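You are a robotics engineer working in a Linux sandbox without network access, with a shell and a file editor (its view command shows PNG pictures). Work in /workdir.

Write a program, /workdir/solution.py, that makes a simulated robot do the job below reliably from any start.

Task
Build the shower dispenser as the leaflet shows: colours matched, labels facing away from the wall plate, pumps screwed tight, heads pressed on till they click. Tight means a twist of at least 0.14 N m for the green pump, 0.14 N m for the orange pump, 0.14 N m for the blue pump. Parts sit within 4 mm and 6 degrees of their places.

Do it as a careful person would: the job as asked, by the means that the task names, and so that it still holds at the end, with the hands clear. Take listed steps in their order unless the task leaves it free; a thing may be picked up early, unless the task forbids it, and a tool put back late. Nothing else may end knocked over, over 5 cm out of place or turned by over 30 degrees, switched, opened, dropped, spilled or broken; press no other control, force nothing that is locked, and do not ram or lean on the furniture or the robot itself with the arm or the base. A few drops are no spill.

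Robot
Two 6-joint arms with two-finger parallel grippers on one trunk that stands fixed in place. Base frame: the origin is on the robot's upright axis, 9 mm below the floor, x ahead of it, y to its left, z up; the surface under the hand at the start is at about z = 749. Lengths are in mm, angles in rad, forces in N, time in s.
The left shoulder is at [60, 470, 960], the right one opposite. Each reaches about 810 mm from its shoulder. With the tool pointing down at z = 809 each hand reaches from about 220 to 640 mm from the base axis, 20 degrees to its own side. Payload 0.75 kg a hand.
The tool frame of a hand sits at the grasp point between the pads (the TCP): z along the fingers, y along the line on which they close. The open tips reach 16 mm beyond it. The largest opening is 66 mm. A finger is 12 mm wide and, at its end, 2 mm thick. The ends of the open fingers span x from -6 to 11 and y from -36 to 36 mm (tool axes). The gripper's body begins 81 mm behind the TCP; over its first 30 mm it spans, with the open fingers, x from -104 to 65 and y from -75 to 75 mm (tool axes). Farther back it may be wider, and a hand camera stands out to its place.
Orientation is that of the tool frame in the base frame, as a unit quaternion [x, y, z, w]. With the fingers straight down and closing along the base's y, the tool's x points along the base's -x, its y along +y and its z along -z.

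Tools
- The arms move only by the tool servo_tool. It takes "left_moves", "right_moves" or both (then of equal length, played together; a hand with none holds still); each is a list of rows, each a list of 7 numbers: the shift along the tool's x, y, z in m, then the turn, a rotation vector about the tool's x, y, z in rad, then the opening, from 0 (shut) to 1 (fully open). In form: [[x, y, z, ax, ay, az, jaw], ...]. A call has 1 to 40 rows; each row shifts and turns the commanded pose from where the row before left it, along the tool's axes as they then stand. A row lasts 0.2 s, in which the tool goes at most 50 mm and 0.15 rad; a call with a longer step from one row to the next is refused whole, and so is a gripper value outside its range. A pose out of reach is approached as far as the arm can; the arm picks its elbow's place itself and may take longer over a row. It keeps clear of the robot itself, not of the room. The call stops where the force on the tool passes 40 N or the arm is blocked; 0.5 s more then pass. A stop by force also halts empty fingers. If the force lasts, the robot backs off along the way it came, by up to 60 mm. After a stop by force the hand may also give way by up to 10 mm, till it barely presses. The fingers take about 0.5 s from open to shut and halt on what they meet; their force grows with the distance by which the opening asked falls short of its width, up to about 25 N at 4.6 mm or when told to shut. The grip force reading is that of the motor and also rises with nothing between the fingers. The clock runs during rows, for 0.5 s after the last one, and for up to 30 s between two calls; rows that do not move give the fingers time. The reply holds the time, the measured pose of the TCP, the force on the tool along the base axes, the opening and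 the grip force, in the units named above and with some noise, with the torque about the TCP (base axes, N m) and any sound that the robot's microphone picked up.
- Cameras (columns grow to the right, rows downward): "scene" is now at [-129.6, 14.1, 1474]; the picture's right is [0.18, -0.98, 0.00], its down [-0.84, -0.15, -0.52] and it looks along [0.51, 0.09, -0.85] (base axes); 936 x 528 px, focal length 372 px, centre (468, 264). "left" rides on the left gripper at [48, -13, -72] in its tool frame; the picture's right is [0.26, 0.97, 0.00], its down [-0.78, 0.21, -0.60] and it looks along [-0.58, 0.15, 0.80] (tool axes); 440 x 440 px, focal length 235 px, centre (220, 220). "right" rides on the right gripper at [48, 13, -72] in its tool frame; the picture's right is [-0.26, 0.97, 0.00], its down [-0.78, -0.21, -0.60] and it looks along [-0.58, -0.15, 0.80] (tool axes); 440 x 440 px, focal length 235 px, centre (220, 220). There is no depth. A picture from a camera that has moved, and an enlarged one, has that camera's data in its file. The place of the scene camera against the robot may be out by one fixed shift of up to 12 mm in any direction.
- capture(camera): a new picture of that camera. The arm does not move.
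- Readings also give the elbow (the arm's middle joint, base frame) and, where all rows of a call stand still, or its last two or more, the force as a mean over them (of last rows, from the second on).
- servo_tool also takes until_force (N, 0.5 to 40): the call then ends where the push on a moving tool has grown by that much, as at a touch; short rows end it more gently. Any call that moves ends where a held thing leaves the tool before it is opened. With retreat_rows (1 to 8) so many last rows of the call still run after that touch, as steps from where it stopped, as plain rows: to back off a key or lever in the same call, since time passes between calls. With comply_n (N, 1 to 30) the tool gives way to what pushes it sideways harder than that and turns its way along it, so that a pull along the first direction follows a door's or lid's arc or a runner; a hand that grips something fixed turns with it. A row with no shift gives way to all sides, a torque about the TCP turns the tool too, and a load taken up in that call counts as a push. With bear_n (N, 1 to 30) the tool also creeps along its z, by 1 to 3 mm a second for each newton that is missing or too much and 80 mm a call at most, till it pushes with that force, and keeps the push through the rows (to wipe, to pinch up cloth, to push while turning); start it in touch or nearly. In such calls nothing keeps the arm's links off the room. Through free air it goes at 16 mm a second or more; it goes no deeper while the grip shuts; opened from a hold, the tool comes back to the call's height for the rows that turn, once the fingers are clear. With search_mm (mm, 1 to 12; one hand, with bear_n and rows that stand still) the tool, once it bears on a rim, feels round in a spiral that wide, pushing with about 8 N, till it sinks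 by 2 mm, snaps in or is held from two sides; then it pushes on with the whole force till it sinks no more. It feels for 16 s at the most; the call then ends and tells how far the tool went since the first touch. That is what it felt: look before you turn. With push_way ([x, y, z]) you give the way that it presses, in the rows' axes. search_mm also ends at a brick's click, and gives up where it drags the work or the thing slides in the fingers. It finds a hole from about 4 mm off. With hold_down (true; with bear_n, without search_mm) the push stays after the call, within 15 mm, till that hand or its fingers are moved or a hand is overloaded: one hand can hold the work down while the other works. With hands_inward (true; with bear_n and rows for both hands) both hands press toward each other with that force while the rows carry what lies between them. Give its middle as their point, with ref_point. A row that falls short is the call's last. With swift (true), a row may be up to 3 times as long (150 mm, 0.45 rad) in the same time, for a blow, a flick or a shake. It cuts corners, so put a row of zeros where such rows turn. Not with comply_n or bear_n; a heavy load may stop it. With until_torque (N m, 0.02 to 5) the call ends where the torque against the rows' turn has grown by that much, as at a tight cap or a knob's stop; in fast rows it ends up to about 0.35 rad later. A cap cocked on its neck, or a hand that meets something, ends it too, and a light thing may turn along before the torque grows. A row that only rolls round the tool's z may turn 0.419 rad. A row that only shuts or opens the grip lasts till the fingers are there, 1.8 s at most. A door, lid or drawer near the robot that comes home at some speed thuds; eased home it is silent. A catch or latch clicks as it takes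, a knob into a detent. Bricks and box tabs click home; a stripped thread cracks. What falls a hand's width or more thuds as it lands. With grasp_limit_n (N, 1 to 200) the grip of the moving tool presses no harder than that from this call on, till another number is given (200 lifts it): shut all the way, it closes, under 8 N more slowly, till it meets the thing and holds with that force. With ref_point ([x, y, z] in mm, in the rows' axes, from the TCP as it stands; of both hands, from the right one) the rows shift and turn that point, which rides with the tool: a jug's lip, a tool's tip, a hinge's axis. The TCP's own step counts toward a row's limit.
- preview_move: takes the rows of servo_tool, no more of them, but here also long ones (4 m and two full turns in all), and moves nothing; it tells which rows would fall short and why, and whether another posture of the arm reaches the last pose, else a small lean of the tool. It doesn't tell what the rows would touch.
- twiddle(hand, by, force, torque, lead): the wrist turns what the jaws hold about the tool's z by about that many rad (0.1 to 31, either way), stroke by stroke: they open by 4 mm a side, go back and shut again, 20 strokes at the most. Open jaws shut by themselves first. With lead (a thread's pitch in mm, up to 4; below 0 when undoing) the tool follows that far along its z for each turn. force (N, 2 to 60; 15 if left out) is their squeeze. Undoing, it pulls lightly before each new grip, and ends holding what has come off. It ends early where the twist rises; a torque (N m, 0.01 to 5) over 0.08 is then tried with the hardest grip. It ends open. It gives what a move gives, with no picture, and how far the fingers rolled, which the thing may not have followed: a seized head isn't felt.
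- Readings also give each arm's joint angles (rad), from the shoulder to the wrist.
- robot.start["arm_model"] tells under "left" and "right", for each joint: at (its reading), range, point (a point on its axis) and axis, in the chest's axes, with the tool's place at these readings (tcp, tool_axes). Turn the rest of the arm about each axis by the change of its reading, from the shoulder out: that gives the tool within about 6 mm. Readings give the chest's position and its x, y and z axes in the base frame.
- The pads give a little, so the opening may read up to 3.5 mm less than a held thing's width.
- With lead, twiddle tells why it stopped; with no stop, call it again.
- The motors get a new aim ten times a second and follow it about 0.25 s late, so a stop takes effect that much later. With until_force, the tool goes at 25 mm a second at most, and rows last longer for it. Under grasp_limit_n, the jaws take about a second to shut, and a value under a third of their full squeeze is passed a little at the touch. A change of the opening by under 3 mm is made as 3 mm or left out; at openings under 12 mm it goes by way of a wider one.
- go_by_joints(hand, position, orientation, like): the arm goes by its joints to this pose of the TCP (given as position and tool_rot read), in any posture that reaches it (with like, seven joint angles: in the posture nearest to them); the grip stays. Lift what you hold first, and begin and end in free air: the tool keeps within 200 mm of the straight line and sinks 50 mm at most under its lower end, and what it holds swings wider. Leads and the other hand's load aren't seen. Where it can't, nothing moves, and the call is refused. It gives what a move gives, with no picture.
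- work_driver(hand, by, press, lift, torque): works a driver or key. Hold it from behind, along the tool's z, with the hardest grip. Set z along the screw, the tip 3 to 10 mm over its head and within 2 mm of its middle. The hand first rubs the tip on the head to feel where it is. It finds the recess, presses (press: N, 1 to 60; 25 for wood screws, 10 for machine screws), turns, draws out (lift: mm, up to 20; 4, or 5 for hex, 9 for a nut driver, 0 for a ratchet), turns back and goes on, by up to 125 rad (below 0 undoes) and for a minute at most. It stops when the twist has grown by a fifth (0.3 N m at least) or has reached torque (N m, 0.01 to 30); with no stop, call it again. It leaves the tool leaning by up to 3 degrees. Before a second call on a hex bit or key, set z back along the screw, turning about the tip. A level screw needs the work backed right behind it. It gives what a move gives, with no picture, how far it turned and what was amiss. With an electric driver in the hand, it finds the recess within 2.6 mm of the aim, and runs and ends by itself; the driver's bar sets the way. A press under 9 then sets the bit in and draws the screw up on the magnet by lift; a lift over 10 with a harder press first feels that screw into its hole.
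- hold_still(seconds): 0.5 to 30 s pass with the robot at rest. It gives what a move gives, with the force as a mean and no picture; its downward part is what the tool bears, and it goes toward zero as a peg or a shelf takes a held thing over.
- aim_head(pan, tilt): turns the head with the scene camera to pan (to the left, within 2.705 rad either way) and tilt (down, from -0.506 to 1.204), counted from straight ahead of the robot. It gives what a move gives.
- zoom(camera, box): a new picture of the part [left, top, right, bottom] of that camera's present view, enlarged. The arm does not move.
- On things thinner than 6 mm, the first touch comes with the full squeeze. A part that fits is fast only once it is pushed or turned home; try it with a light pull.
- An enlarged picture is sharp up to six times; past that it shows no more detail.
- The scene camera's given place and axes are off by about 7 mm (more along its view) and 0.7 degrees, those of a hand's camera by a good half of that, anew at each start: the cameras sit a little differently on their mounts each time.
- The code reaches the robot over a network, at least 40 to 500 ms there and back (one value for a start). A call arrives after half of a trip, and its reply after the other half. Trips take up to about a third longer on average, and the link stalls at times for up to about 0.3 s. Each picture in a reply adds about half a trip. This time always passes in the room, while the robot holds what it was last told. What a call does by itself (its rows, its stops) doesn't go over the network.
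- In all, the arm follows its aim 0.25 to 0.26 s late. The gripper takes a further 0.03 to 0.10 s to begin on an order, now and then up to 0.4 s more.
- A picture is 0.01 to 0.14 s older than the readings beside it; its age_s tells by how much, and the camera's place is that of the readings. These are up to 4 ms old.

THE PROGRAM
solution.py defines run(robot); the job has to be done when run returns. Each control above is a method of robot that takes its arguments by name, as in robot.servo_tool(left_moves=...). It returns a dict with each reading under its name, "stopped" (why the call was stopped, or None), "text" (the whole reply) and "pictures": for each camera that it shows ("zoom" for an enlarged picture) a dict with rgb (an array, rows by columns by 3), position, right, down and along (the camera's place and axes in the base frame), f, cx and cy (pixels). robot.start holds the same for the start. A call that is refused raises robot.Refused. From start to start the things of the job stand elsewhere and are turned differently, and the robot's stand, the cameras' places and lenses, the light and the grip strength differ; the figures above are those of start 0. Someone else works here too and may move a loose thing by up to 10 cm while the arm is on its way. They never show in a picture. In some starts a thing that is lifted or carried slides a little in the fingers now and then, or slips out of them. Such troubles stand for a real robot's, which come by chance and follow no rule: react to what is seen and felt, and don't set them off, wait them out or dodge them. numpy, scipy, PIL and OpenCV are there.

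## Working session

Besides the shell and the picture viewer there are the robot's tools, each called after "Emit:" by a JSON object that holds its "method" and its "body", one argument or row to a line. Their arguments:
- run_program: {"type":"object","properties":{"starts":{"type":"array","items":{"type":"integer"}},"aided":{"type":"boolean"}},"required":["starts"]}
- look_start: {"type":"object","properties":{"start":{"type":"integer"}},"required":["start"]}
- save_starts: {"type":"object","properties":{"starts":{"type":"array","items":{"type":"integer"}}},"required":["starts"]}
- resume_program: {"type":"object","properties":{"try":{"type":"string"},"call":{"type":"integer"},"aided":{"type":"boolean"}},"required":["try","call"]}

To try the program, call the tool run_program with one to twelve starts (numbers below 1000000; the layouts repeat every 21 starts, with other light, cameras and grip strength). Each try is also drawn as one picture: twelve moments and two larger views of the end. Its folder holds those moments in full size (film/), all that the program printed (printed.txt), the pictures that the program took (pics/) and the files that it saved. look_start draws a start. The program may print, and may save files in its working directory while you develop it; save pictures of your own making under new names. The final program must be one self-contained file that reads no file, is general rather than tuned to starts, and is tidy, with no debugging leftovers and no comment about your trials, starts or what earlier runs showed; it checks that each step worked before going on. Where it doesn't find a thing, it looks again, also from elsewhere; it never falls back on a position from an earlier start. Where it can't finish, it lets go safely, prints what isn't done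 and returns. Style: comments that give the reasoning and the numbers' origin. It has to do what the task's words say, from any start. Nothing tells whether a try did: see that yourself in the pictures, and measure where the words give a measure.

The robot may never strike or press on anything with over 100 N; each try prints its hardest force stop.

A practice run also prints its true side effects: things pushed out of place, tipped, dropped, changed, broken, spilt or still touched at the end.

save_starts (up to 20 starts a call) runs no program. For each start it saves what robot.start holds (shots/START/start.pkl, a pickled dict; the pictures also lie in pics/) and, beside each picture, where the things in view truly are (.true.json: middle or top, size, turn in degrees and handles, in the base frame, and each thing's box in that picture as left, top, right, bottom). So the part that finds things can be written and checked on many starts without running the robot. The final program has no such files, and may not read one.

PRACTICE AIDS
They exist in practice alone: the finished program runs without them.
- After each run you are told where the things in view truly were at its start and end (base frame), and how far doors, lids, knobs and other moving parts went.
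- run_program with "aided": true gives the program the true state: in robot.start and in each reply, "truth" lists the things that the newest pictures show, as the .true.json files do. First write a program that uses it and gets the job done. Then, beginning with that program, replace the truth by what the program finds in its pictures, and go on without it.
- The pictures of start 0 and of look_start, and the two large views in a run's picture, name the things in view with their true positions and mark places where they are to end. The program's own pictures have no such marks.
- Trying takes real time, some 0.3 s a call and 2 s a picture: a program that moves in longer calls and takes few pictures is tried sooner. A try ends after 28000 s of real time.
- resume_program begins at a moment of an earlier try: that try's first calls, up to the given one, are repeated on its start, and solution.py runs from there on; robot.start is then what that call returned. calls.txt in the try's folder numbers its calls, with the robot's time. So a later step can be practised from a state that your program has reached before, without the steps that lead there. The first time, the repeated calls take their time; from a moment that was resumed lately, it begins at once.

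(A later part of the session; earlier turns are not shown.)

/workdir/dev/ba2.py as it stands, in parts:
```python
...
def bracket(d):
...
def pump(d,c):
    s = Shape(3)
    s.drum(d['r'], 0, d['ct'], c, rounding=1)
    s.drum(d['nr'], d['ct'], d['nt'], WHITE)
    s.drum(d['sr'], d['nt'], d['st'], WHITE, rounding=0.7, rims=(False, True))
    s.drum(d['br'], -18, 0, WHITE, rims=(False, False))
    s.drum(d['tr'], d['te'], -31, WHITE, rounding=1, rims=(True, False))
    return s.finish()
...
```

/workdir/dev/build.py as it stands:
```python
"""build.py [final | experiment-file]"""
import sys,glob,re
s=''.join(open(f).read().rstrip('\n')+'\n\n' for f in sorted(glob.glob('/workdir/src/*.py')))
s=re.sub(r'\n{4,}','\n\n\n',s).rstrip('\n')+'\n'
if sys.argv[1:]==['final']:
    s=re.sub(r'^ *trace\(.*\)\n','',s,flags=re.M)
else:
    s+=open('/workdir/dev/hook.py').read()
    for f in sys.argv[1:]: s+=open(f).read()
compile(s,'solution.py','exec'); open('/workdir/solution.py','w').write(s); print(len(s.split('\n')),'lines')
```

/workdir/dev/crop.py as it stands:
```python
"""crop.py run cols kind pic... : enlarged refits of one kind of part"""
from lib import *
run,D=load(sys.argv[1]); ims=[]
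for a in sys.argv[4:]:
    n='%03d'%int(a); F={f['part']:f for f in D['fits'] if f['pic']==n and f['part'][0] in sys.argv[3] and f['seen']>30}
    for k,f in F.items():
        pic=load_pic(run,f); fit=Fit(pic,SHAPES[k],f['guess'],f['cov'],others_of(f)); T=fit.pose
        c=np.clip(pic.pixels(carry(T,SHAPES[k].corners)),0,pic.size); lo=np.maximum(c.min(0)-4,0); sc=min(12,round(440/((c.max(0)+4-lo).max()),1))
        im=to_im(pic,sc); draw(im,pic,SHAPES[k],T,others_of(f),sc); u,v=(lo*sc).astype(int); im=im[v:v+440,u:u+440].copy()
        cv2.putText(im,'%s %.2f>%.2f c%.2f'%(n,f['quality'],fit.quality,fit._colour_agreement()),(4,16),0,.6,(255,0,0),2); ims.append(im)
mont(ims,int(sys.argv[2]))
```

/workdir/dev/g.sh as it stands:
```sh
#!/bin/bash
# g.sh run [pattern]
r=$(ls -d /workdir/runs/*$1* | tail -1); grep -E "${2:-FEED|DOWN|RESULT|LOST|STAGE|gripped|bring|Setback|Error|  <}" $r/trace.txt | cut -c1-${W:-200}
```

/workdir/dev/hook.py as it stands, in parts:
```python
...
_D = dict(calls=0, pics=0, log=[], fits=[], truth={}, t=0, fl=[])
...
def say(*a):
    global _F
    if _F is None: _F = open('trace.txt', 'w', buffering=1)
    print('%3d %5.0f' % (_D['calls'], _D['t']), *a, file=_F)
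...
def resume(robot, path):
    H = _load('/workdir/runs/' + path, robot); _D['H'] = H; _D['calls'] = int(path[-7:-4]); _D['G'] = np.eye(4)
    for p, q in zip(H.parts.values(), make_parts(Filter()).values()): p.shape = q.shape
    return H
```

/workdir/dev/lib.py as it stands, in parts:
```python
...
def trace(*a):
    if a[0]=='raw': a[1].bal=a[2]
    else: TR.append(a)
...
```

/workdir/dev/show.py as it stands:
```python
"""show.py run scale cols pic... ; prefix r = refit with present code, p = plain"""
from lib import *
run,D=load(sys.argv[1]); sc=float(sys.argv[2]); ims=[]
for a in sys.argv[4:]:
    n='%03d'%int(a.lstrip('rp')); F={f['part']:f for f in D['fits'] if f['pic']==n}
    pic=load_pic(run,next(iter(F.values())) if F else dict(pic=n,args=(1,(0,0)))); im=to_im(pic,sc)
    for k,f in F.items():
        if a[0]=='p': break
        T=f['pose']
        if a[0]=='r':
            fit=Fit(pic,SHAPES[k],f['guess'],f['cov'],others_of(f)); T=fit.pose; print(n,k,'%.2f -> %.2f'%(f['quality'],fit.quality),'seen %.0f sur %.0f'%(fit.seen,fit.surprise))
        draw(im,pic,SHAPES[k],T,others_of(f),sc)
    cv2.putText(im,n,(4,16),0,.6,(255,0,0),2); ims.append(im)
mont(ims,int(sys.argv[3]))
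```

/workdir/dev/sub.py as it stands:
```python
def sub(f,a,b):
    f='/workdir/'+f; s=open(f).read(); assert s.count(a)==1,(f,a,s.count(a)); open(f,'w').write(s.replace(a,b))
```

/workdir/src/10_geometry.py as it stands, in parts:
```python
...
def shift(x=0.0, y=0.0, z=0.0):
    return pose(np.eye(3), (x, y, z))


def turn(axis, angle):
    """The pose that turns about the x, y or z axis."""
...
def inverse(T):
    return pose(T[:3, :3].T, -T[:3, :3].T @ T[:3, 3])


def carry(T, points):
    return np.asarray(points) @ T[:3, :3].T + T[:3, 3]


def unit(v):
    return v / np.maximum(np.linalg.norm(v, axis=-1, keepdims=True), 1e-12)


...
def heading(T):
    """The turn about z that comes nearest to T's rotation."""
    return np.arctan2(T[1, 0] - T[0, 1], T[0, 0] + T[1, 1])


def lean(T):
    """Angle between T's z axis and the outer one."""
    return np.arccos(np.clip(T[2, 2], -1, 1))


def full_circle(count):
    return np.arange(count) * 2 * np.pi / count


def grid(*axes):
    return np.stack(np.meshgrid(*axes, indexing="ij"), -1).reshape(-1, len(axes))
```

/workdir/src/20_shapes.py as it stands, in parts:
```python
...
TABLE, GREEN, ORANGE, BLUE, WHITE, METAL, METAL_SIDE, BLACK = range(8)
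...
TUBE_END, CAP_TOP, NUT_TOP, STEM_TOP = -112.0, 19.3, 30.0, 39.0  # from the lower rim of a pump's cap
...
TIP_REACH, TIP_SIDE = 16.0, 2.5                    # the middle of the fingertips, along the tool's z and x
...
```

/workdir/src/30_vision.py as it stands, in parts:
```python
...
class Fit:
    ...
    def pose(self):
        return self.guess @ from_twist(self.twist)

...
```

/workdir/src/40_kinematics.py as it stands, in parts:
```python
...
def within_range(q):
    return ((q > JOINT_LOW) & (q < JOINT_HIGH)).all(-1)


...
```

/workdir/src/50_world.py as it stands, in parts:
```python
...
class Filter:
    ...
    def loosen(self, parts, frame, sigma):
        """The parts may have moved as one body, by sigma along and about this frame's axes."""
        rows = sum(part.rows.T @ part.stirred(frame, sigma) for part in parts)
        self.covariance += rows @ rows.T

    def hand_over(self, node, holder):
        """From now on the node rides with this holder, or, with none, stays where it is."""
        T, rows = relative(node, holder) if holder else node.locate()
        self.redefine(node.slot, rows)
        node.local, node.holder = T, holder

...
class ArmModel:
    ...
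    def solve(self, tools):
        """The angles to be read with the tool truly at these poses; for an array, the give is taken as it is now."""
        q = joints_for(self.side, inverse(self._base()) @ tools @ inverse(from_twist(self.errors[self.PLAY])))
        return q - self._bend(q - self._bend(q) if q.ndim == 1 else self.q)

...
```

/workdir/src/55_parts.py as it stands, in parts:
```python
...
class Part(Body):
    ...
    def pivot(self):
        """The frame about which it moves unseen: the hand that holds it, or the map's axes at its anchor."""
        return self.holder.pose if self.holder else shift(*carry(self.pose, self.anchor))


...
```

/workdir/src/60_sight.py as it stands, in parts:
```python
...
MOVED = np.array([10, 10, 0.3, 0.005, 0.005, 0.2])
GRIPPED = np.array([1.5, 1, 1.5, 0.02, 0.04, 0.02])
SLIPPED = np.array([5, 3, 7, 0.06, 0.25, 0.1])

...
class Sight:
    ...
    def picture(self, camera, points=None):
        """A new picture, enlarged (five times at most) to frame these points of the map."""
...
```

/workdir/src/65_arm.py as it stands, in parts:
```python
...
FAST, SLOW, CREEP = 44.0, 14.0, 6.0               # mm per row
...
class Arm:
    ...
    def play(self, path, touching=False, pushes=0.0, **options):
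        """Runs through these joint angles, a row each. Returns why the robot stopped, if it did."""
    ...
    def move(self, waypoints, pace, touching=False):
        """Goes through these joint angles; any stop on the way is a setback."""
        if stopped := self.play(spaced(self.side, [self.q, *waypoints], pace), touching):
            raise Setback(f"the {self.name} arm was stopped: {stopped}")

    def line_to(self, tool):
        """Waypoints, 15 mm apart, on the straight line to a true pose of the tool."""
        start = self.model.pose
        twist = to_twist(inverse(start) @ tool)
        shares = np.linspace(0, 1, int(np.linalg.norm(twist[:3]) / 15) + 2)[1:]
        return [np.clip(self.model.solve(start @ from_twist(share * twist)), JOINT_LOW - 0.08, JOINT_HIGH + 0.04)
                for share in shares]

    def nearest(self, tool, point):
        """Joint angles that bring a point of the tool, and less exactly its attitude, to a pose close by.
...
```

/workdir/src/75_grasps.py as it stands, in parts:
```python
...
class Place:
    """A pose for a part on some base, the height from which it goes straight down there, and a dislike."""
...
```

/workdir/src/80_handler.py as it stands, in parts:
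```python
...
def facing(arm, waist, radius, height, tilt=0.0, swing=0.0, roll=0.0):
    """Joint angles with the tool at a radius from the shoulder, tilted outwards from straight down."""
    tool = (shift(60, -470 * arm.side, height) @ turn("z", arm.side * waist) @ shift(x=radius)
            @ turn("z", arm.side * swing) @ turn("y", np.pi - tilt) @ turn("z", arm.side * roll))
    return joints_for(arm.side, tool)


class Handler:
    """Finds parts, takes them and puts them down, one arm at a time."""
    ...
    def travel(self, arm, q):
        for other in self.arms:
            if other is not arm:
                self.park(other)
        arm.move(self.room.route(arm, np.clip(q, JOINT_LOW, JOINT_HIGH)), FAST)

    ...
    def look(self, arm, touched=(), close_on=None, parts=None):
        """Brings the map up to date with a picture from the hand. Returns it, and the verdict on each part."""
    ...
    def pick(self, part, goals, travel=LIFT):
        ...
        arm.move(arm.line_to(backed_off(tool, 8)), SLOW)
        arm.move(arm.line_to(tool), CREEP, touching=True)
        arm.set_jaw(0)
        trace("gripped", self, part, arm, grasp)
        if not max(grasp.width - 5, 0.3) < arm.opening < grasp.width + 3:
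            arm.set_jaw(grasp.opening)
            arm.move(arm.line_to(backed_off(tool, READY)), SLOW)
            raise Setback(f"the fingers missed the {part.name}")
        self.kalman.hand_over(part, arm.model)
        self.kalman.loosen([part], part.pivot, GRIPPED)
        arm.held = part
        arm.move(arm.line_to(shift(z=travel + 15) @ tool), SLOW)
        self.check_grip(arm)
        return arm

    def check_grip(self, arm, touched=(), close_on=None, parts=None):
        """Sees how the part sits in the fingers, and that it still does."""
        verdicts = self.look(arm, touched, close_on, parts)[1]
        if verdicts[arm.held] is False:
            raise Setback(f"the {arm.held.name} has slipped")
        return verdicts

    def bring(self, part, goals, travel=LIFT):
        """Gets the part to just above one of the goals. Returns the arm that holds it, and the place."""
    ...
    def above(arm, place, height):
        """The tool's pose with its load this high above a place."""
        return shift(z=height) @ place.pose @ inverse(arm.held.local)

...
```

Emit:
{"method": "resume_program", "body": {
  "try": "027_start0",
  "call": 440,
  "aided": true
}}

```text
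start 0: the program ran to its end; ended at 920 s after 52 calls; force stops 0; side effects: disp green head is still touched; picture: runs/029_start0/film.png
truly, at the start (base frame, mm): dispenser bracket middle [467.0, 45.0, 784.0], turned -80.0 degrees; shampoo bottle middle [637.0, 193.0, 822.0], turned 9.0 degrees; green collar middle [504.0, 285.0, 754.0], turned -119.0 degrees; conditioner bottle middle [523.0, 372.0, 822.0], turned 148.0 degrees; orange collar middle [550.0, 521.0, 754.0], turned 156.0 degrees; body wash bottle middle [620.0, 100.0, 822.0], turned -71.0 degrees; blue collar middle [622.0, 287.0, 754.0], turned -38.0 degrees; neck plate middle [323.0, 163.0, 757.0], turned -93.0 degrees; green pump middle [266.0, -256.0, 761.0], turned -169.0 degrees; green pump head middle [370.0, -319.0, 758.0], turned -121.0 degrees; orange pump middle [364.0, -23.0, 761.0], turned -8.0 degrees; orange pump head middle [326.0, -242.0, 758.0], turned 128.0 degrees; blue pump middle [478.0, -169.0, 761.0], turned 177.0 degrees; blue pump head middle [306.0, -92.0, 758.0], turned 150.0 degrees
truly, at the end (base frame, mm): dispenser bracket middle [371.0, 149.0, 784.0], turned -110.0 degrees; shampoo bottle middle [395.0, 225.0, 827.0], turned -110.0 degrees; green collar middle [395.0, 227.0, 879.0], turned -150.0 degrees; conditioner bottle middle [371.0, 152.0, 826.0], turned -109.0 degrees; orange collar middle [371.0, 154.0, 879.0], turned 95.0 degrees; body wash bottle middle [345.0, 82.0, 826.0], turned -110.0 degrees; blue collar middle [345.0, 84.0, 878.0], turned -79.0 degrees; neck plate middle [371.0, 155.0, 866.0], turned 71.0 degrees; green pump middle [395.0, 226.0, 848.0], turned -153.0 degrees; green pump head middle [387.0, 234.0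, 933.0], turned -122.0 degrees; orange pump middle [370.0, 155.0, 862.0], turned -154.0 degrees; orange pump head middle [326.0, -242.0, 758.0], turned 128.0 degrees; blue pump middle [478.0, -169.0, 761.0], turned 177.0 degrees; blue pump head middle [306.0, -92.0, 758.0], turned 150.0 degrees; dispenser leaflet middle [803.0, 48.0, 882.0], turned -92.0 degrees
```

```bash
cd /workdir && W=250 dev/g.sh 029 'RES|OFF|LOST|Error|Setb|  <|STAGE|grip|in hand|bring'
```

```text
448   842  gripped green head 20.9 of 22 force 25.5
450   844   look r ghe:0.77 in hand [-0.2  0.  -0.7 -0.2  1.5  0.9]
450   844  bring green head relay [390.  -55.  747.9] 60
452   851   look r ghe:0.84 in hand [-0.  -0.  -0.8 -0.3  1.4  1. ]
466   884  gripped green head 21.0 of 22 force 25.3
468   885   look l ghe:0.73!27 ghe:0.81 in hand [ 2.2  0.4 -1.   4.3 -0.9 -9.5]
468   885  bring green head GOAL [393.5 219.5 921. ] -110
469   893 STAGE head above cpu 2
470   893   look l br:0.62 pl:0.83 opu:0.69 gco:0.81 oco:0.74 bco:0.60 ghe:0.77 gpu:0.67 gpu:0.66 in hand [ 2.2  0.7 -0.9  5.7 -1.1 -9.4]
472   895   look l br:0.74 pl:0.78 gco:0.81 ghe:0.76 gpu:0.64 gpu:0.64 in hand [ 2.3  0.8 -0.8  6.6 -1.4 -9.2]
472   895 OFF [ 2.1  0.7 10.8  1.2]
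476   902 STAGE head near cpu 3
478   904   look l ghe:0.69 in hand [ 2.3  0.8 -0.8  6.8 -1.5 -9.3]
478   904 RES [ 0.6 -0.9  0.3  0.8] [12.3, -8.3, 3.2] ([385.0, 223.0, 931.0], -111.0, 6, [920.0, 943.0]) ([395.0, 221.0, 847.0], -154.0, 0, [772.0, 923.0])
480   906   look l ghe:0.67 ghe:0.69 in hand [ 2.3  0.9 -0.8  7.1 -1.2 -9.3]
480   906 RES 4 [ 0.9 -0.5  0.4  1. ] [12.1, -8.6, 3.2] ([385.0, 224.0, 931.0], -111.0, 6, [920.0, 943.0]) ([395.0, 221.0, 847.0], -154.0, 0, [772.0, 923.0])
482   908   look l ghe:0.68 ghe:0.68 in hand [ 2.3  0.9 -0.9  7.2 -1.1 -9.3]
482   908 RES 8 [1.1 0.4 0.2 1.7] [11.3, -8.5, 7.5] ([385.0, 225.0, 931.0], -112.0, 6, [920.0, 943.0]) ([395.0, 221.0, 847.0], -154.0, 0, [772.0, 923.0])
484   910   look l ghe:0.69 in hand [ 2.3  0.9 -0.9  7.6 -1.  -9.4]
484   910 RES 12 [ 1.9  2.  -0.1  2.9] [8.9, -6.6, 11.0] ([386.0, 226.0, 931.0], -113.0, 5, [920.0, 943.0]) ([396.0, 222.0, 847.0], -153.0, 1, [771.0, 923.0])
486   912   look l ghe:0.65 ghe:0.67 in hand [ 2.4  0.9 -1.   8.3 -1.4 -9.4]
486   912 RES 16 [ 1.7  3.3 -0.2  4.6] [1.9, -3.8, 13.3] ([386.0, 227.0, 931.0], -114.0, 5, [920.0, 942.0]) ([396.0, 223.0, 847.0], -153.0, 1, [771.0, 923.0])
488   915   look l ghe:0.68 ghe:0.64 in hand [  3.5   0.9  -0.2   8.6  -5.7 -12. ]
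488   915 RES 20 [ 2.1  5.2 -0.1  5.4] [9.2, -8.1, 17.5] ([387.0, 230.0, 932.0], -117.0, 1, [923.0, 942.0]) ([396.0, 224.0, 848.0], -153.0, 2, [771.0, 924.0])
490   917   look l ghe:0.66 ghe:0.67 in hand [  3.9   0.8   0.2   8.9  -7.2 -13.2]
490   917 RES 24 [ 1.9  7.3 -0.3  7.1] [9.7, -8.1, 20.2] ([387.0, 232.0, 933.0], -119.0, 4, [922.0, 943.0]) ([395.0, 225.0, 848.0], -153.0, 3, [771.0, 925.0])
492   919   look l ghe:0.59 ghe:0.60 in hand [  4.1   0.6   1.9   9.2  -8.5 -14.9]
492   919 RES 28 [ 1.9  9.  -0.3  8.6] [8.0, -8.2, 21.9] ([387.0, 234.0, 933.0], -121.0, 4, [922.0, 944.0]) ([395.0, 226.0, 848.0], -153.0, 4, [771.0, 925.0])
```

```bash
cd /workdir/dev; python3 crop.py 029_start0 3 head 450 468 472 478; cp ../pics/m.png ../pics/m2.png; sed -n '/bring green head relay/,/bring green head GOAL/p' ../runs/029_start0/trace.txt | cut -c1-180
```

```text
450   844  bring green head relay [390.  -55.  747.9] 60
451   851     mv r   [390. -53. 808.] miss [-0.5  0.3 -2.8] [ 2  3  5 -3 -9 -2] F [-10 -13   2] op 20.9
452   851   look r ghe:0.84 in hand [-0.  -0.  -0.8 -0.3  1.4  1. ]
453   853     mv r   [390. -53. 784.] miss [0.5 0.1 0.2] [-1  4 -8  2  8 -2] F [-2 -3  3] op 20.9
454   854     mv r   [390. -55. 777.] miss [ 0.  -1.1  1. ] [-2 -2  1  1  5  5] F [3 4 4] op 20.9
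454   854         settle [ 0.3 -1.1  1.3]
455   856     mv r T [392. -53. 767.] miss [1.6 0.6 2.7] [-1 -7  3 -1 -6 -1] F [ 0 -2  6] op 20.9
457   860     mv r   [389. -52. 842.] miss [-1.1  0.8  0.5] [ 4 -5  8 -4 -9 -2] F [ 0 -1 -8] op 33.9
458   860   look r bbo:0.46 br:0.69 ghe:0.83
458   860  plan green head left w 22 at [387.9 -52.6 766.8] tilt 10 q [ 1.   1.1  0.8 -0.1  1.1 -2.6] cost 1.8
459   867     mv r   [ 301. -641. 1058.] miss [ 0.7  0.2 -1.5] [ 0  3  2  3 -3 -3] F [ 8 -6  3] op 33.9
460   875     mv l   [382. -52. 844.] miss [1.8 0.  0.9] [-3  2 -7  1  3 -3] F [-13  20   0] op 65.8
461   875   look l br:0.49 bhe:0.84 ghe:0.80
461   875  plan green head left w 22 at [387.8 -52.4 766.7] tilt 10 q [ 1.   1.1  0.8 -0.1  1.1 -2.6] cost 1.1
462   877     mv l   [384. -52. 796.] miss [ 0.1  2.  -4.1] [ -2  13 -13   0  16  -1] F [-12  20   2] op 34.8
463   879     mv l   [385. -54. 794.] miss [ 1.1 -0.5  1. ] [-1  0 -3 -2 -1  2] F [-6 10  3] op 34.8
463   879         settle [ 0.7 -0.5  0.7]
464   880     mv l   [386. -57. 781.] miss [ 0.3 -2.1  4.5] [  0 -11   7   6 -10  -1] F [-12  20   4] op 34.8
465   882     mv l T [388. -55. 769.] miss [ 1.6 -0.2  0.6] [ 0  0 -1 -8 -4  9] F [-13  21   3] op 34.8
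466   884  gripped green head 21.0 of 22 force 25.3
467   885     mv l   [387. -55. 803.] miss [ 0.9  0.1 -1.1] [ 0  4 -4 -5  1  5] F [ 1 -3 -8] op 20.8
468   885   look l ghe:0.73!27 ghe:0.81 in hand [ 2.2  0.4 -1.   4.3 -0.9 -9.5]
468   885  bring green head GOAL [393.5 219.5 921. ] -110
```

View /workdir/pics/m2.png

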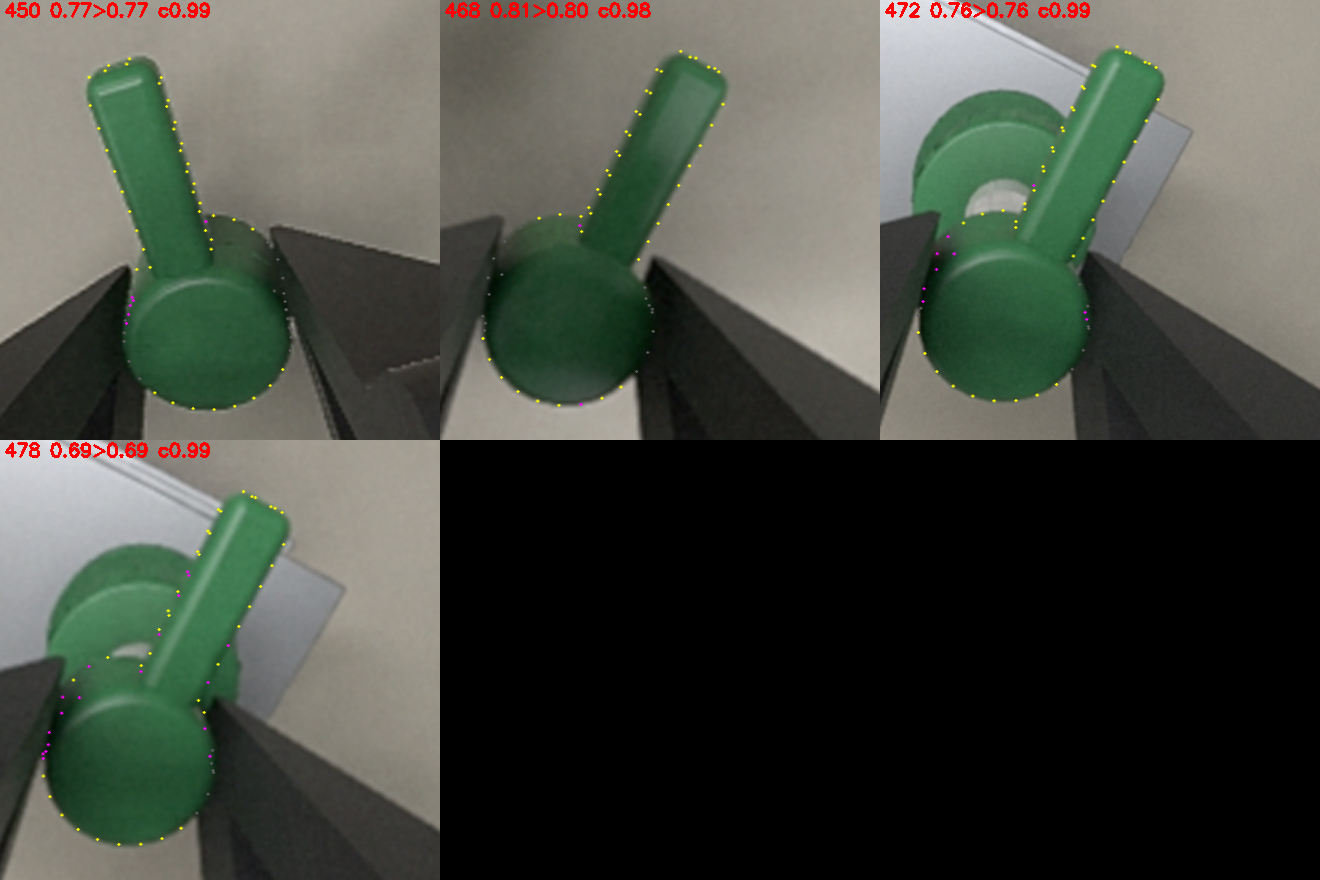

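```bash
cd /workdir && cat > dev/e12.py <<'E'
def experiment(robot):
    self=resume(robot,'029_start0/state_469.pkl'); arm,other=self.arms; part=arm.held
    self.travel(arm,facing(arm,0.95,570,1060,1.5,0.45,0))
    Handler.park=lambda *a:None
    eye=carry(part.pose,(0,0,-190)); best=None
    for a,t,r in grid(full_circle(24),np.arange(0,2,.15),full_circle(12)):
        T=turn('z',a)@turn('y',np.pi-t)@turn('z',r); T[:3,3]=eye-T[:3,:3]@other.camera.local[:3,3]
        q=other.model.solve(T); p=carry(inverse(T@other.camera.local),part.pose[:3,3]); c=np.linalg.norm(unit(p)-unit(np.array([0,-.4,1])))
        if within_range(q) and (best is None or c<best[0]): best=c,q
    say(best); self.travel(other,best[1])
    self.look(other,close_on=carry(part.pose,part.shape.corners),parts=[part])
    self.sight.picture(other.camera)
E
python3 dev/build.py dev/e12.py
```

```text
1935 lines
```

Emit:
{"method": "resume_program", "body": {
  "try": "029_start0",
  "call": 469
}}

```text
start 0: the program ran to its end; ended at 907 s after 4 calls; force stops 0; side effects: disp green head is still touched; picture: runs/030_start0/film.png
truly, at the start (base frame, mm): dispenser bracket middle [467.0, 45.0, 784.0], turned -80.0 degrees; shampoo bottle middle [637.0, 193.0, 822.0], turned 9.0 degrees; green collar middle [504.0, 285.0, 754.0], turned -119.0 degrees; conditioner bottle middle [523.0, 372.0, 822.0], turned 148.0 degrees; orange collar middle [550.0, 521.0, 754.0], turned 156.0 degrees; body wash bottle middle [620.0, 100.0, 822.0], turned -71.0 degrees; blue collar middle [622.0, 287.0, 754.0], turned -38.0 degrees; neck plate middle [323.0, 163.0, 757.0], turned -93.0 degrees; green pump middle [266.0, -256.0, 761.0], turned -169.0 degrees; green pump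 head middle [370.0, -319.0, 758.0], turned -121.0 degrees; orange pump middle [364.0, -23.0, 761.0], turned -8.0 degrees; orange pump head middle [326.0, -242.0, 758.0], turned 128.0 degrees; blue pump middle [478.0, -169.0, 761.0], turned 177.0 degrees; blue pump head middle [306.0, -92.0, 758.0], turned 150.0 degrees
truly, at the end (base frame, mm): dispenser bracket middle [371.0, 149.0, 784.0], turned -110.0 degrees; shampoo bottle middle [395.0, 221.0, 826.0], turned -111.0 degrees; green collar middle [394.0, 220.0, 877.0], turned -151.0 degrees; conditioner bottle middle [370.0, 149.0, 826.0], turned -109.0 degrees; orange collar middle [369.0, 149.0, 877.0], turned 94.0 degrees; body wash bottle middle [344.0, 79.0, 826.0], turned -110.0 degrees; blue collar middle [343.0, 78.0, 877.0], turned -80.0 degrees; neck plate middle [369.0, 149.0, 864.0], turned 70.0 degrees; green pump middle [395.0, 221.0, 847.0], turned -154.0 degrees; green pump head middle [388.0, -15.0, 1042.0], turned -177.0 degrees; orange pump middle [369.0, 150.0, 861.0], turned -154.0 degrees; orange pump head middle [326.0, -242.0, 758.0], turned 128.0 degrees; blue pump middle [478.0, -169.0, 761.0], turned 177.0 degrees; blue pump head middle [306.0, -92.0, 758.0], turned 150.0 degrees
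```

```bash
cd /workdir && tail -8 runs/030_start0/trace.txt | cut -c1-200; cd dev; python3 show.py 030_start0 1.6 2 p472 472
```

```text
470   899     mv l   [ 395.    6. 1055.] miss [ 3.3 -0.4 -5.3] [ -4  16  -4  10   7 -17] F [-2  0  5] op 20.4
470   899 (np.float64(0.020082907377952517), array([0.4, 0.3, 2. , 1.9, 1.4, 1.2]))
471   906     mv r   [ 393. -133. 1047.] miss [ 1.3 -2.1  0.1] [-6 -3  2 -1 -2 -3] F [3 0 3] op 34.3
472   906   look r ghe:0.17 ghe:0.62!26
```

View /workdir/pics/m.png

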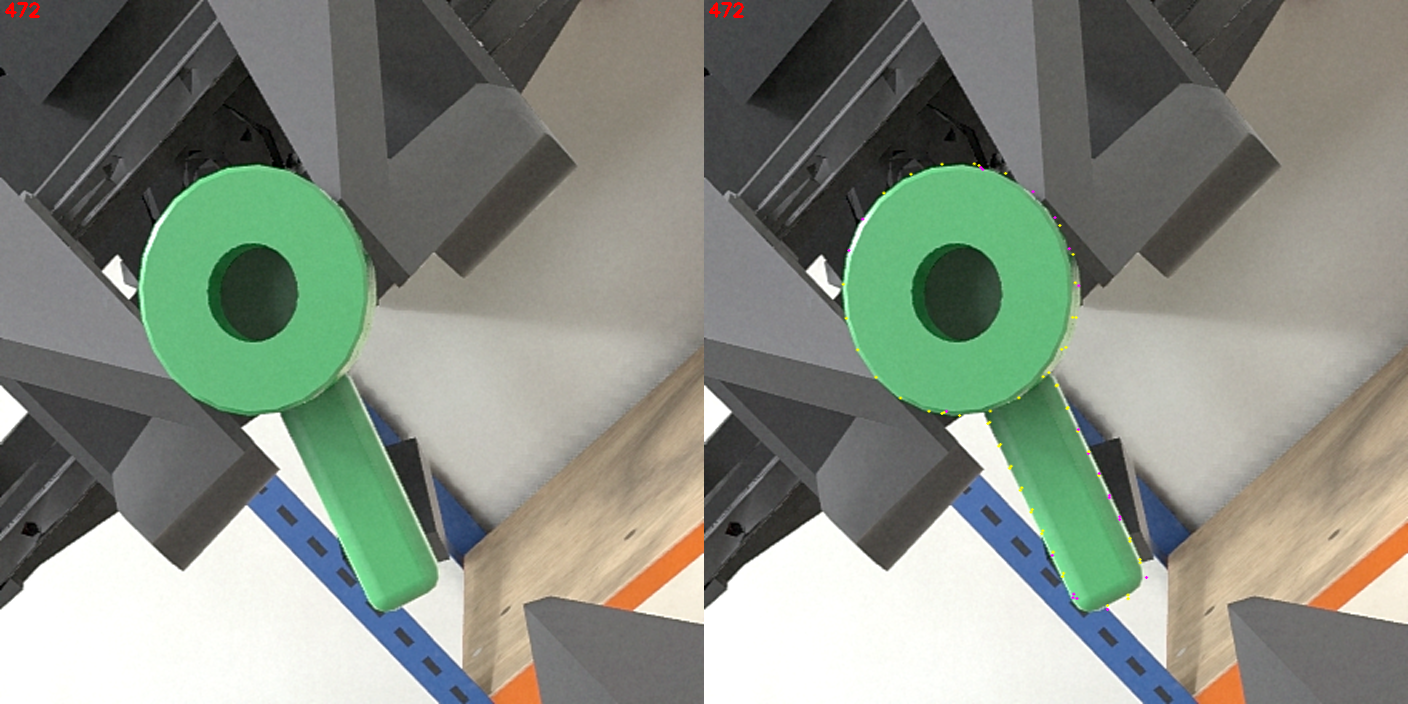

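```bash
cd /workdir/dev && python3 - <<'E'
from sub import sub
sub('src/60_sight.py','GRIPPED = np.array([1.5, 1, 1.5, 0.02, 0.04, 0.02])\nSLIPPED = np.array([5, 3, 7, 0.06, 0.25, 0.1])','GRIPPED = np.array([1.5, 0.3, 1.5, 0.004, 0.05, 0.015])\nSLIPPED = np.array([5, 1.5, 7, 0.02, 0.25, 0.1])')
sub('src/80_handler.py','''        self.kalman.hand_over(part, arm.model)
        self.kalman.loosen([part], part.pivot, GRIPPED)
''','''        self.kalman.loosen([part], shift(*tool[:3, 3]), [2, 2, 0.5, 0.005, 0.005, 0.1])
        self.kalman.hand_over(part, arm.model)
''')
sub('src/55_parts.py','return self.holder.pose if self.holder','return self.holder.pose @ shift(TIP_SIDE, 0, 10) if self.holder')
E
cd ..; cat > dev/e11.py <<'E'
def tr(*k): t=_D['truth'].get(k); return t and (t['centre'],t['yaw'],t['tilt'],t['foot_top_z'])
def experiment(robot):
    self=resume(robot,'027_start0/state_440.pkl'); bracket=self.parts['bracket',METAL]
    colour=GREEN; pump=self.parts['pump',colour]; bottle=self.parts['bottle',colour]; part=self.parts['head',colour]
    T=shift(*carry(pump.pose,(0,0,STEM_TOP)))@turn('z',heading(bracket.pose))
    arm,place=self.bring(part,[Place(pump,inverse(pump.pose)@T,10)]); trace('stage',self,'head above')
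    off=lambda:np.r_[part.pose[:3,3]-place.pose[:3,3],np.degrees(lean(part.pose))]
    box=lambda:carry(part.pose,part.shape.corners*1.6)
    self.check_grip(arm,[pump])
    self.check_grip(arm,[pump],np.vstack([box(),carry(pump.pose,grid((-17,17),(-17,17),(0,40)))]))
    arm.move(arm.line_to(self.above(arm, place, 10)), SLOW)
    pt=part.local[:3,3]
    for i in range(25):
        T=self.above(arm,place,2.5)
        if i: arm.move([arm.nearest(shift(z=4)@T,pt)],CREEP)
        for n in range(4):
            arm.move([arm.nearest(T,pt)],CREEP); miss=carry(arm.model.pose,pt)-carry(T,pt)
            if np.linalg.norm(miss*(1,1,.2))<.7: break
        if i==0: trace('stage',self,'head near')
        pre=off()
        arm.move([arm.nearest(self.above(arm, place, -3.5),pt)],CREEP,touching=True)
        if i%5==0: self.check_grip(arm,parts=[part]); say('RES',tr('head',1),tr('pump',1))
        say('RES',pre,off(),arm.reply['left_ft_force'])
E
python3 dev/build.py dev/e11.py
```

```text
1946 lines
```

Emit:
{"method": "resume_program", "body": {
  "try": "027_start0",
  "call": 440,
  "aided": true
}}

```text
start 0: the program ran to its end; ended at 1071 s after 160 calls; force stops 0; side effects: disp green head is still touched; picture: runs/031_start0/film.png
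truly, at the start (base frame, mm): dispenser bracket middle [467.0, 45.0, 784.0], turned -80.0 degrees; shampoo bottle middle [637.0, 193.0, 822.0], turned 9.0 degrees; green collar middle [504.0, 285.0, 754.0], turned -119.0 degrees; conditioner bottle middle [523.0, 372.0, 822.0], turned 148.0 degrees; orange collar middle [550.0, 521.0, 754.0], turned 156.0 degrees; body wash bottle middle [620.0, 100.0, 822.0], turned -71.0 degrees; blue collar middle [622.0, 287.0, 754.0], turned -38.0 degrees; neck plate middle [323.0, 163.0, 757.0], turned -93.0 degrees; green pump middle [266.0, -256.0, 761.0], turned -169.0 degrees; green pump head middle [370.0, -319.0, 758.0], turned -121.0 degrees; orange pump middle [364.0, -23.0, 761.0], turned -8.0 degrees; orange pump head middle [326.0, -242.0, 758.0], turned 128.0 degrees; blue pump middle [478.0, -169.0, 761.0], turned 177.0 degrees; blue pump head middle [306.0, -92.0, 758.0], turned 150.0 degrees
truly, at the end (base frame, mm): dispenser bracket middle [372.0, 149.0, 784.0], turned -110.0 degrees; shampoo bottle middle [396.0, 219.0, 826.0], turned -110.0 degrees; green collar middle [396.0, 220.0, 877.0], turned -151.0 degrees; conditioner bottle middle [370.0, 149.0, 826.0], turned -109.0 degrees; orange collar middle [370.0, 150.0, 877.0], turned 95.0 degrees; body wash bottle middle [344.0, 78.0, 826.0], turned -110.0 degrees; blue collar middle [344.0, 79.0, 877.0], turned -80.0 degrees; neck plate middle [370.0, 150.0, 864.0], turned 70.0 degrees; green pump middle [396.0, 219.0, 847.0], turned -152.0 degrees; green pump head middle [383.0, 222.0, 931.0], turned -111.0 degrees; orange pump middle [369.0, 151.0, 861.0], turned -154.0 degrees; orange pump head middle [326.0, -242.0, 758.0], turned 128.0 degrees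; blue pump middle [478.0, -169.0, 761.0], turned 177.0 degrees; blue pump head middle [306.0, -92.0, 758.0], turned 150.0 degrees; dispenser leaflet middle [803.0, 48.0, 882.0], turned -92.0 degrees
```

```bash
cd /workdir && W=190 dev/g.sh 031 'RES|OFF|LOST|Error|Setb|  <|STAGE|grip|in hand|bring'
```

```text
449   843  gripped green head 21.0 of 22 force 25.1
451   845   look r ghe:0.75 in hand [-0.5 -0.1 -0.6 -0.5  1.3  1. ]
451   845  bring green head relay [390.  -55.  747.9] -120
453   849   look r bpu:0.79 ghe:0.73 bhe:0.68 in hand [-0.4 -0.2 -0.3 -0.5  1.5  1. ]
469   883  gripped green head 21.0 of 22 force 25.3
471   885   look l ghe:0.81 in hand [ 1.8 -0.2  1.1  0.   0.2  1.1]
471   885  bring green head GOAL [393.2 219.8 921.1] -110
472   889 STAGE head above cpu 2
473   889   look l br:0.65 pl:0.80 opu:0.70 gco:0.77 oco:0.75 bco:0.60 ghe:0.80 gpu:0.71 in hand [ 1.9 -0.2  1.   0.1  0.2  1.3]
474   889   look l br:0.63 pl:0.83 gco:0.79 oco:0.55 ghe:0.79 gpu:0.78 in hand [ 2.  -0.2  0.9  0.1  0.2  1.4]
476   894 STAGE head near cpu 3
478   895   look l ghe:0.74 in hand [ 2.  -0.2  0.9  0.2  0.1  1.5]
478   895 RES ([384.0, 224.0, 930.0], -110.0, 1, [921.0, 940.0]) ([395.0, 221.0, 847.0], -154.0, 0, [772.0, 923.0])
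478   895 RES [-0.2  0.4  1.4  0.8] [ 0.8 -0.5 -2.1  0.6] [0.8, -1.3, 7.0]
482   902 RES [-0.3  0.5  3.9  0.4] [ 0.3 -0.2 -3.5  0.5] [-7.5, 5.3, 4.9]
488   911 RES [-0.   0.4  3.4  1.7] [ 0.9 -0.9 -3.   0.8] [5.8, -3.9, 7.0]
494   919 RES [-0.4  0.1  4.1  0.9] [-0.6 -0.2 -2.6  0.4] [-3.1, 2.2, 6.8]
500   928 RES [-0.4  0.5  2.4  1.9] [ 1.3 -0.9 -0.3  0.8] [6.9, -5.0, 10.6]
507   936   look l ghe:0.75 in hand [ 2.  -0.2  0.9  0.2 -0.2  1.6]
507   936 RES ([385.0, 224.0, 929.0], -110.0, 1, [920.0, 938.0]) ([396.0, 221.0, 847.0], -152.0, 0, [772.0, 923.0])
507   936 RES [ 0.2 -0.4  3.1  1.9] [ 0.8 -0.2 -3.   1.4] [4.6, -3.1, 9.7]
510   942 RES [-0.4  0.2  3.2  0.6] [ 1.1 -1.1 -2.6  0.5] [-1.4, 1.4, 4.6]
516   950 RES [ 0.4 -1.   3.5  1.8] [ 0.5  0.8 -2.9  1.6] [7.4, -6.1, 7.2]
520   956 RES [-0.2  0.   3.3  0.8] [-0.   0.6 -2.6  0.9] [-4.9, 4.1, 3.3]
525   964 RES [-0.4 -0.1  4.2  1.7] [ 1.5 -0.6 -2.5  1. ] [4.4, -4.1, 5.9]
530   970   look l ghe:0.73 in hand [ 1.8 -0.2  1.1  0.2  0.1  1.6]
530   970 RES ([384.0, 225.0, 930.0], -110.0, 1, [920.0, 939.0]) ([396.0, 221.0, 847.0], -152.0, 0, [772.0, 923.0])
530   970 RES [-0.6  0.1  3.1  0.8] [ 0.6  0.3 -2.1  1.1] [0.3, -1.1, 6.9]
536   979 RES [ 0.3 -0.2  2.1  1.1] [ 1.7 -0.2 -0.8  1.3] [-9.6, 6.1, 0.0]
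539   984 RES [-0.5  0.   3.   0.6] [ 0.2  1.2 -0.9  0.3] [9.8, -8.2, 1.7]
543   990 RES [0.6 0.1 3.3 1. ] [ 0.7 -0.6 -1.4  1.3] [-7.7, 6.7, 2.8]
549   998 RES [-0.2  0.7  2.3  0.4] [ 1.1 -1.3 -0.7  1. ] [9.6, -8.3, 2.4]
556  1006   look l ghe:0.63 ghe:0.68 in hand [ 3.2 -0.3  0.2  0.3 -4.1  2.3]
556  1006 RES ([385.0, 224.0, 932.0], -110.0, 1, [923.0, 941.0]) ([397.0, 220.0, 847.0], -152.0, 1, [772.0, 923.0])
556  1006 RES [-0.6  0.4  2.4  1.3] [ 0.6 -0.1 -1.1  5.2] [-7.2, 6.8, 4.5]
562  1016 RES [-0.7  0.5  2.2  0.5] [ 0.2  0.4 -2.   0.7] [-3.3, 2.2, 6.7]
566  1022 RES [-0.2 -0.1  3.   1.7] [ 2.2 -0.8 -1.2  0.8] [6.4, -4.1, 10.4]
572  1030 RES [-1.3  1.8  1.8  0.8] [ 0.5  0.3 -1.1  0.8] [-8.0, 7.6, 6.7]
578  1039 RES [-0.9 -0.1  2.2  2. ] [ 1.4 -0.9 -1.1  1. ] [4.7, -4.1, 11.5]
583  1045   look l ghe:0.58 ghe:0.49 in hand [ 4.3 -0.3 -0.1  0.4 -5.3  2.6]
583  1045 RES ([383.0, 225.0, 930.0], -111.0, 5, [919.0, 941.0]) ([396.0, 219.0, 847.0], -152.0, 0, [772.0, 923.0])
583  1045 RES [-0.2  0.1  2.3  0.5] [ 1.1 -0.3 -1.5  1.1] [-3.9, 1.6, 8.9]
586  1050 RES [-0.3 -0.5  4.2  0.5] [ 0.4 -0.4 -1.4  0.8] [1.0, -0.7, 8.7]
592  1059 RES [ 0.2 -0.5  3.1  1.6] [ 2.  -1.6 -1.7  0.8] [6.3, -4.1, 10.1]
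597  1066 RES [-0.3 -0.1  3.1  0.5] [-0.1  2.  -1.6  0.2] [-7.5, 5.2, 7.1]
600  1071 RES [-0.2  0.3  2.9  1.1] [ 1.  -2.7 -1.2  1. ] [-8.1, 7.1, -1.1]
```

```bash
cd /workdir && cat > dev/e13.py <<'E'
def tr(*k): t=_D['truth'].get(k); return t and (t['centre'],t['yaw'],t['tilt'],t['foot_top_z'])
def experiment(robot):
    self=resume(robot,'031_start0/state_476.pkl'); bracket=self.parts['bracket',METAL]; arm=self.arms[0]
    colour=GREEN; pump=self.parts['pump',colour]; bottle=self.parts['bottle',colour]; part=self.parts['head',colour]; _D['G']=inverse(part.local)
    T=shift(*carry(pump.pose,(0,0,STEM_TOP)))@turn('z',heading(bracket.pose)); place=Place(pump,inverse(pump.pose)@T,10)
    off=lambda:np.r_[part.pose[:3,3]-place.pose[:3,3],np.degrees(lean(part.pose))]
    pt=part.local[:3,3]
    arm.move([arm.nearest(self.above(arm, place, -3.5),pt)],CREEP,touching=True)
    self.check_grip(arm,parts=[part]); say('RES',off(),arm.reply['left_ft_force'],tr('head',1),tr('pump',1)); trace('stage',self,'in')
    for push in (4,8,12,16,20,24,28):
        q0=arm.q
        arm.play([arm.q]*5,touching=True,bear_n=push,push_way=(-arm.model.pose[2,:3]).tolist())
        self.check_grip(arm,parts=[part]); say('RES',push,off(),arm.reply['left_ft_force'],tr('head',1),tr('pump',1))
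E
python3 dev/build.py dev/e13.py
```

```text
1936 lines
```

Emit:
{"method": "resume_program", "body": {
  "try": "031_start0",
  "call": 476,
  "aided": true
}}

```text
start 0: the program ran to its end; ended at 915 s after 16 calls; force stops 0; side effects: disp green pump is still touched; disp green head is still touched; picture: runs/032_start0/film.png
truly, at the start (base frame, mm): dispenser bracket middle [467.0, 45.0, 784.0], turned -80.0 degrees; shampoo bottle middle [637.0, 193.0, 822.0], turned 9.0 degrees; green collar middle [504.0, 285.0, 754.0], turned -119.0 degrees; conditioner bottle middle [523.0, 372.0, 822.0], turned 148.0 degrees; orange collar middle [550.0, 521.0, 754.0], turned 156.0 degrees; body wash bottle middle [620.0, 100.0, 822.0], turned -71.0 degrees; blue collar middle [622.0, 287.0, 754.0], turned -38.0 degrees; neck plate middle [323.0, 163.0, 757.0], turned -93.0 degrees; green pump middle [266.0, -256.0, 761.0], turned -169.0 degrees; green pump head middle [370.0, -319.0, 758.0], turned -121.0 degrees; orange pump middle [364.0, -23.0, 761.0], turned -8.0 degrees; orange pump head middle [326.0, -242.0, 758.0], turned 128.0 degrees; blue pump middle [478.0, -169.0, 761.0], turned 177.0 degrees; blue pump head middle [306.0, -92.0, 758.0], turned 150.0 degrees
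truly, at the end (base frame, mm): dispenser bracket middle [379.0, 146.0, 789.0], turned -110.0 degrees; shampoo bottle middle [414.0, 212.0, 831.0], turned -110.0 degrees; green collar middle [428.0, 207.0, 880.0], turned -152.0 degrees; conditioner bottle middle [388.0, 142.0, 831.0], turned -110.0 degrees; orange collar middle [401.0, 137.0, 881.0], turned 92.0 degrees; body wash bottle middle [361.0, 72.0, 831.0], turned -111.0 degrees; blue collar middle [373.0, 67.0, 881.0], turned -83.0 degrees; neck plate middle [398.0, 139.0, 869.0], turned 68.0 degrees; green pump middle [420.0, 210.0, 852.0], turned -152.0 degrees; green pump head middle [429.0, 203.0, 927.0], turned -92.0 degrees; orange pump middle [396.0, 141.0, 866.0], turned -154.0 degrees; orange pump head middle [326.0, -242.0, 758.0], turned 128.0 degrees; blue pump middle [478.0, -169.0, 761.0], turned 177.0 degrees; blue pump head middle [306.0, -92.0, 758.0], turned 150.0 degrees; dispenser leaflet middle [803.0, 48.0, 882.0], turned -92.0 degrees
```

```bash
cd /workdir && W=290 dev/g.sh 032 'RES|OFF|LOST|Error|Setb|  <|STAGE|grip|in hand|bring'
```

```text
478   896   look l ghe:0.54!23 ghe:0.75 in hand [ 1.7 -0.1 -0.1  0.4 -7.9  7.5]
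478   896 RES [ 0.3 -0.1 -3.5  8.3] [6.8, -5.8, 8.7] ([384.0, 223.0, 929.0], -103.0, 0, [920.0, 938.0]) ([395.0, 221.0, 847.0], -154.0, 0, [772.0, 923.0])
478   896 STAGE in cpu 1
480   898   look l ghe:0.70 in hand [ 1.6 -0.1  0.1  0.6 -8.3  7.6]
480   898 RES 4 [ 1.3 -0.6 -3.3  8.2] [5.3, -5.0, 8.9] ([385.0, 222.0, 929.0], -103.0, 1, [919.0, 938.0]) ([396.0, 220.0, 847.0], -154.0, 1, [771.0, 923.0])
482   901   look l ghe:0.64 ghe:0.64 in hand [ 1.6 -0.1  0.1  0.7 -8.3  7.5]
482   901 RES 8 [ 3.2 -1.7 -3.1  7.7] [0.1, -0.8, 11.6] ([387.0, 221.0, 929.0], -103.0, 1, [919.0, 938.0]) ([397.0, 219.0, 847.0], -153.0, 1, [771.0, 923.0])
484   904   look l ghe:0.50 ghe:0.55 in hand [ 1.7 -0.1  0.1  0.8 -8.3  7.5]
484   904 RES 12 [ 7.4 -3.4 -3.9  6.5] [3.0, -1.6, 13.9] ([391.0, 220.0, 928.0], -103.0, 3, [918.0, 938.0]) ([399.0, 218.0, 848.0], -152.0, 3, [771.0, 925.0])
486   907   look l ghe:0.45 ghe:0.44 in hand [ 1.7 -0.1  0.1  0.8 -8.1  7.6]
486   907 RES 16 [13.  -6.2 -4.4  5. ] [3.7, -3.1, 20.0] ([396.0, 217.0, 927.0], -103.0, 4, [916.0, 938.0]) ([402.0, 217.0, 848.0], -152.0, 5, [771.0, 926.0])
488   909   look l ghe:0.51 ghe:0.39 in hand [ 2.1  0.1  0.6  0.9 -7.1  7.8]
488   909 RES 20 [22.1 -9.9 -4.6  3.4] [2.2, -0.8, 22.4] ([404.0, 214.0, 928.0], -102.0, 3, [918.0, 938.0]) ([406.0, 215.0, 850.0], -152.0, 8, [771.0, 928.0])
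489   912    < servo_tool None ['heard: snap']
490   912   look l ghe:0.22 ghe:0.63 in hand [  2.    0.4   7.9   3.2 -20.7  20.8]
490   912 RES 24 [ 27.5 -12.6  -6.3  13.1] [1.2, 0.0, 22.9] ([413.0, 208.0, 927.0], -89.0, 11, [914.0, 940.0]) ([411.0, 213.0, 851.0], -149.0, 11, [772.0, 929.0])
492   914   look l ghe:0.52 ghe:0.35 in hand [  3.3   0.7   9.1   4.4 -23.   19.4]
492   914 RES 28 [ 44.4 -18.8  -7.1  11. ] [0.3, 1.8, 32.6] ([429.0, 203.0, 927.0], -92.0, 11, [914.0, 940.0]) ([420.0, 210.0, 852.0], -152.0, 16, [772.0, 931.0])
```

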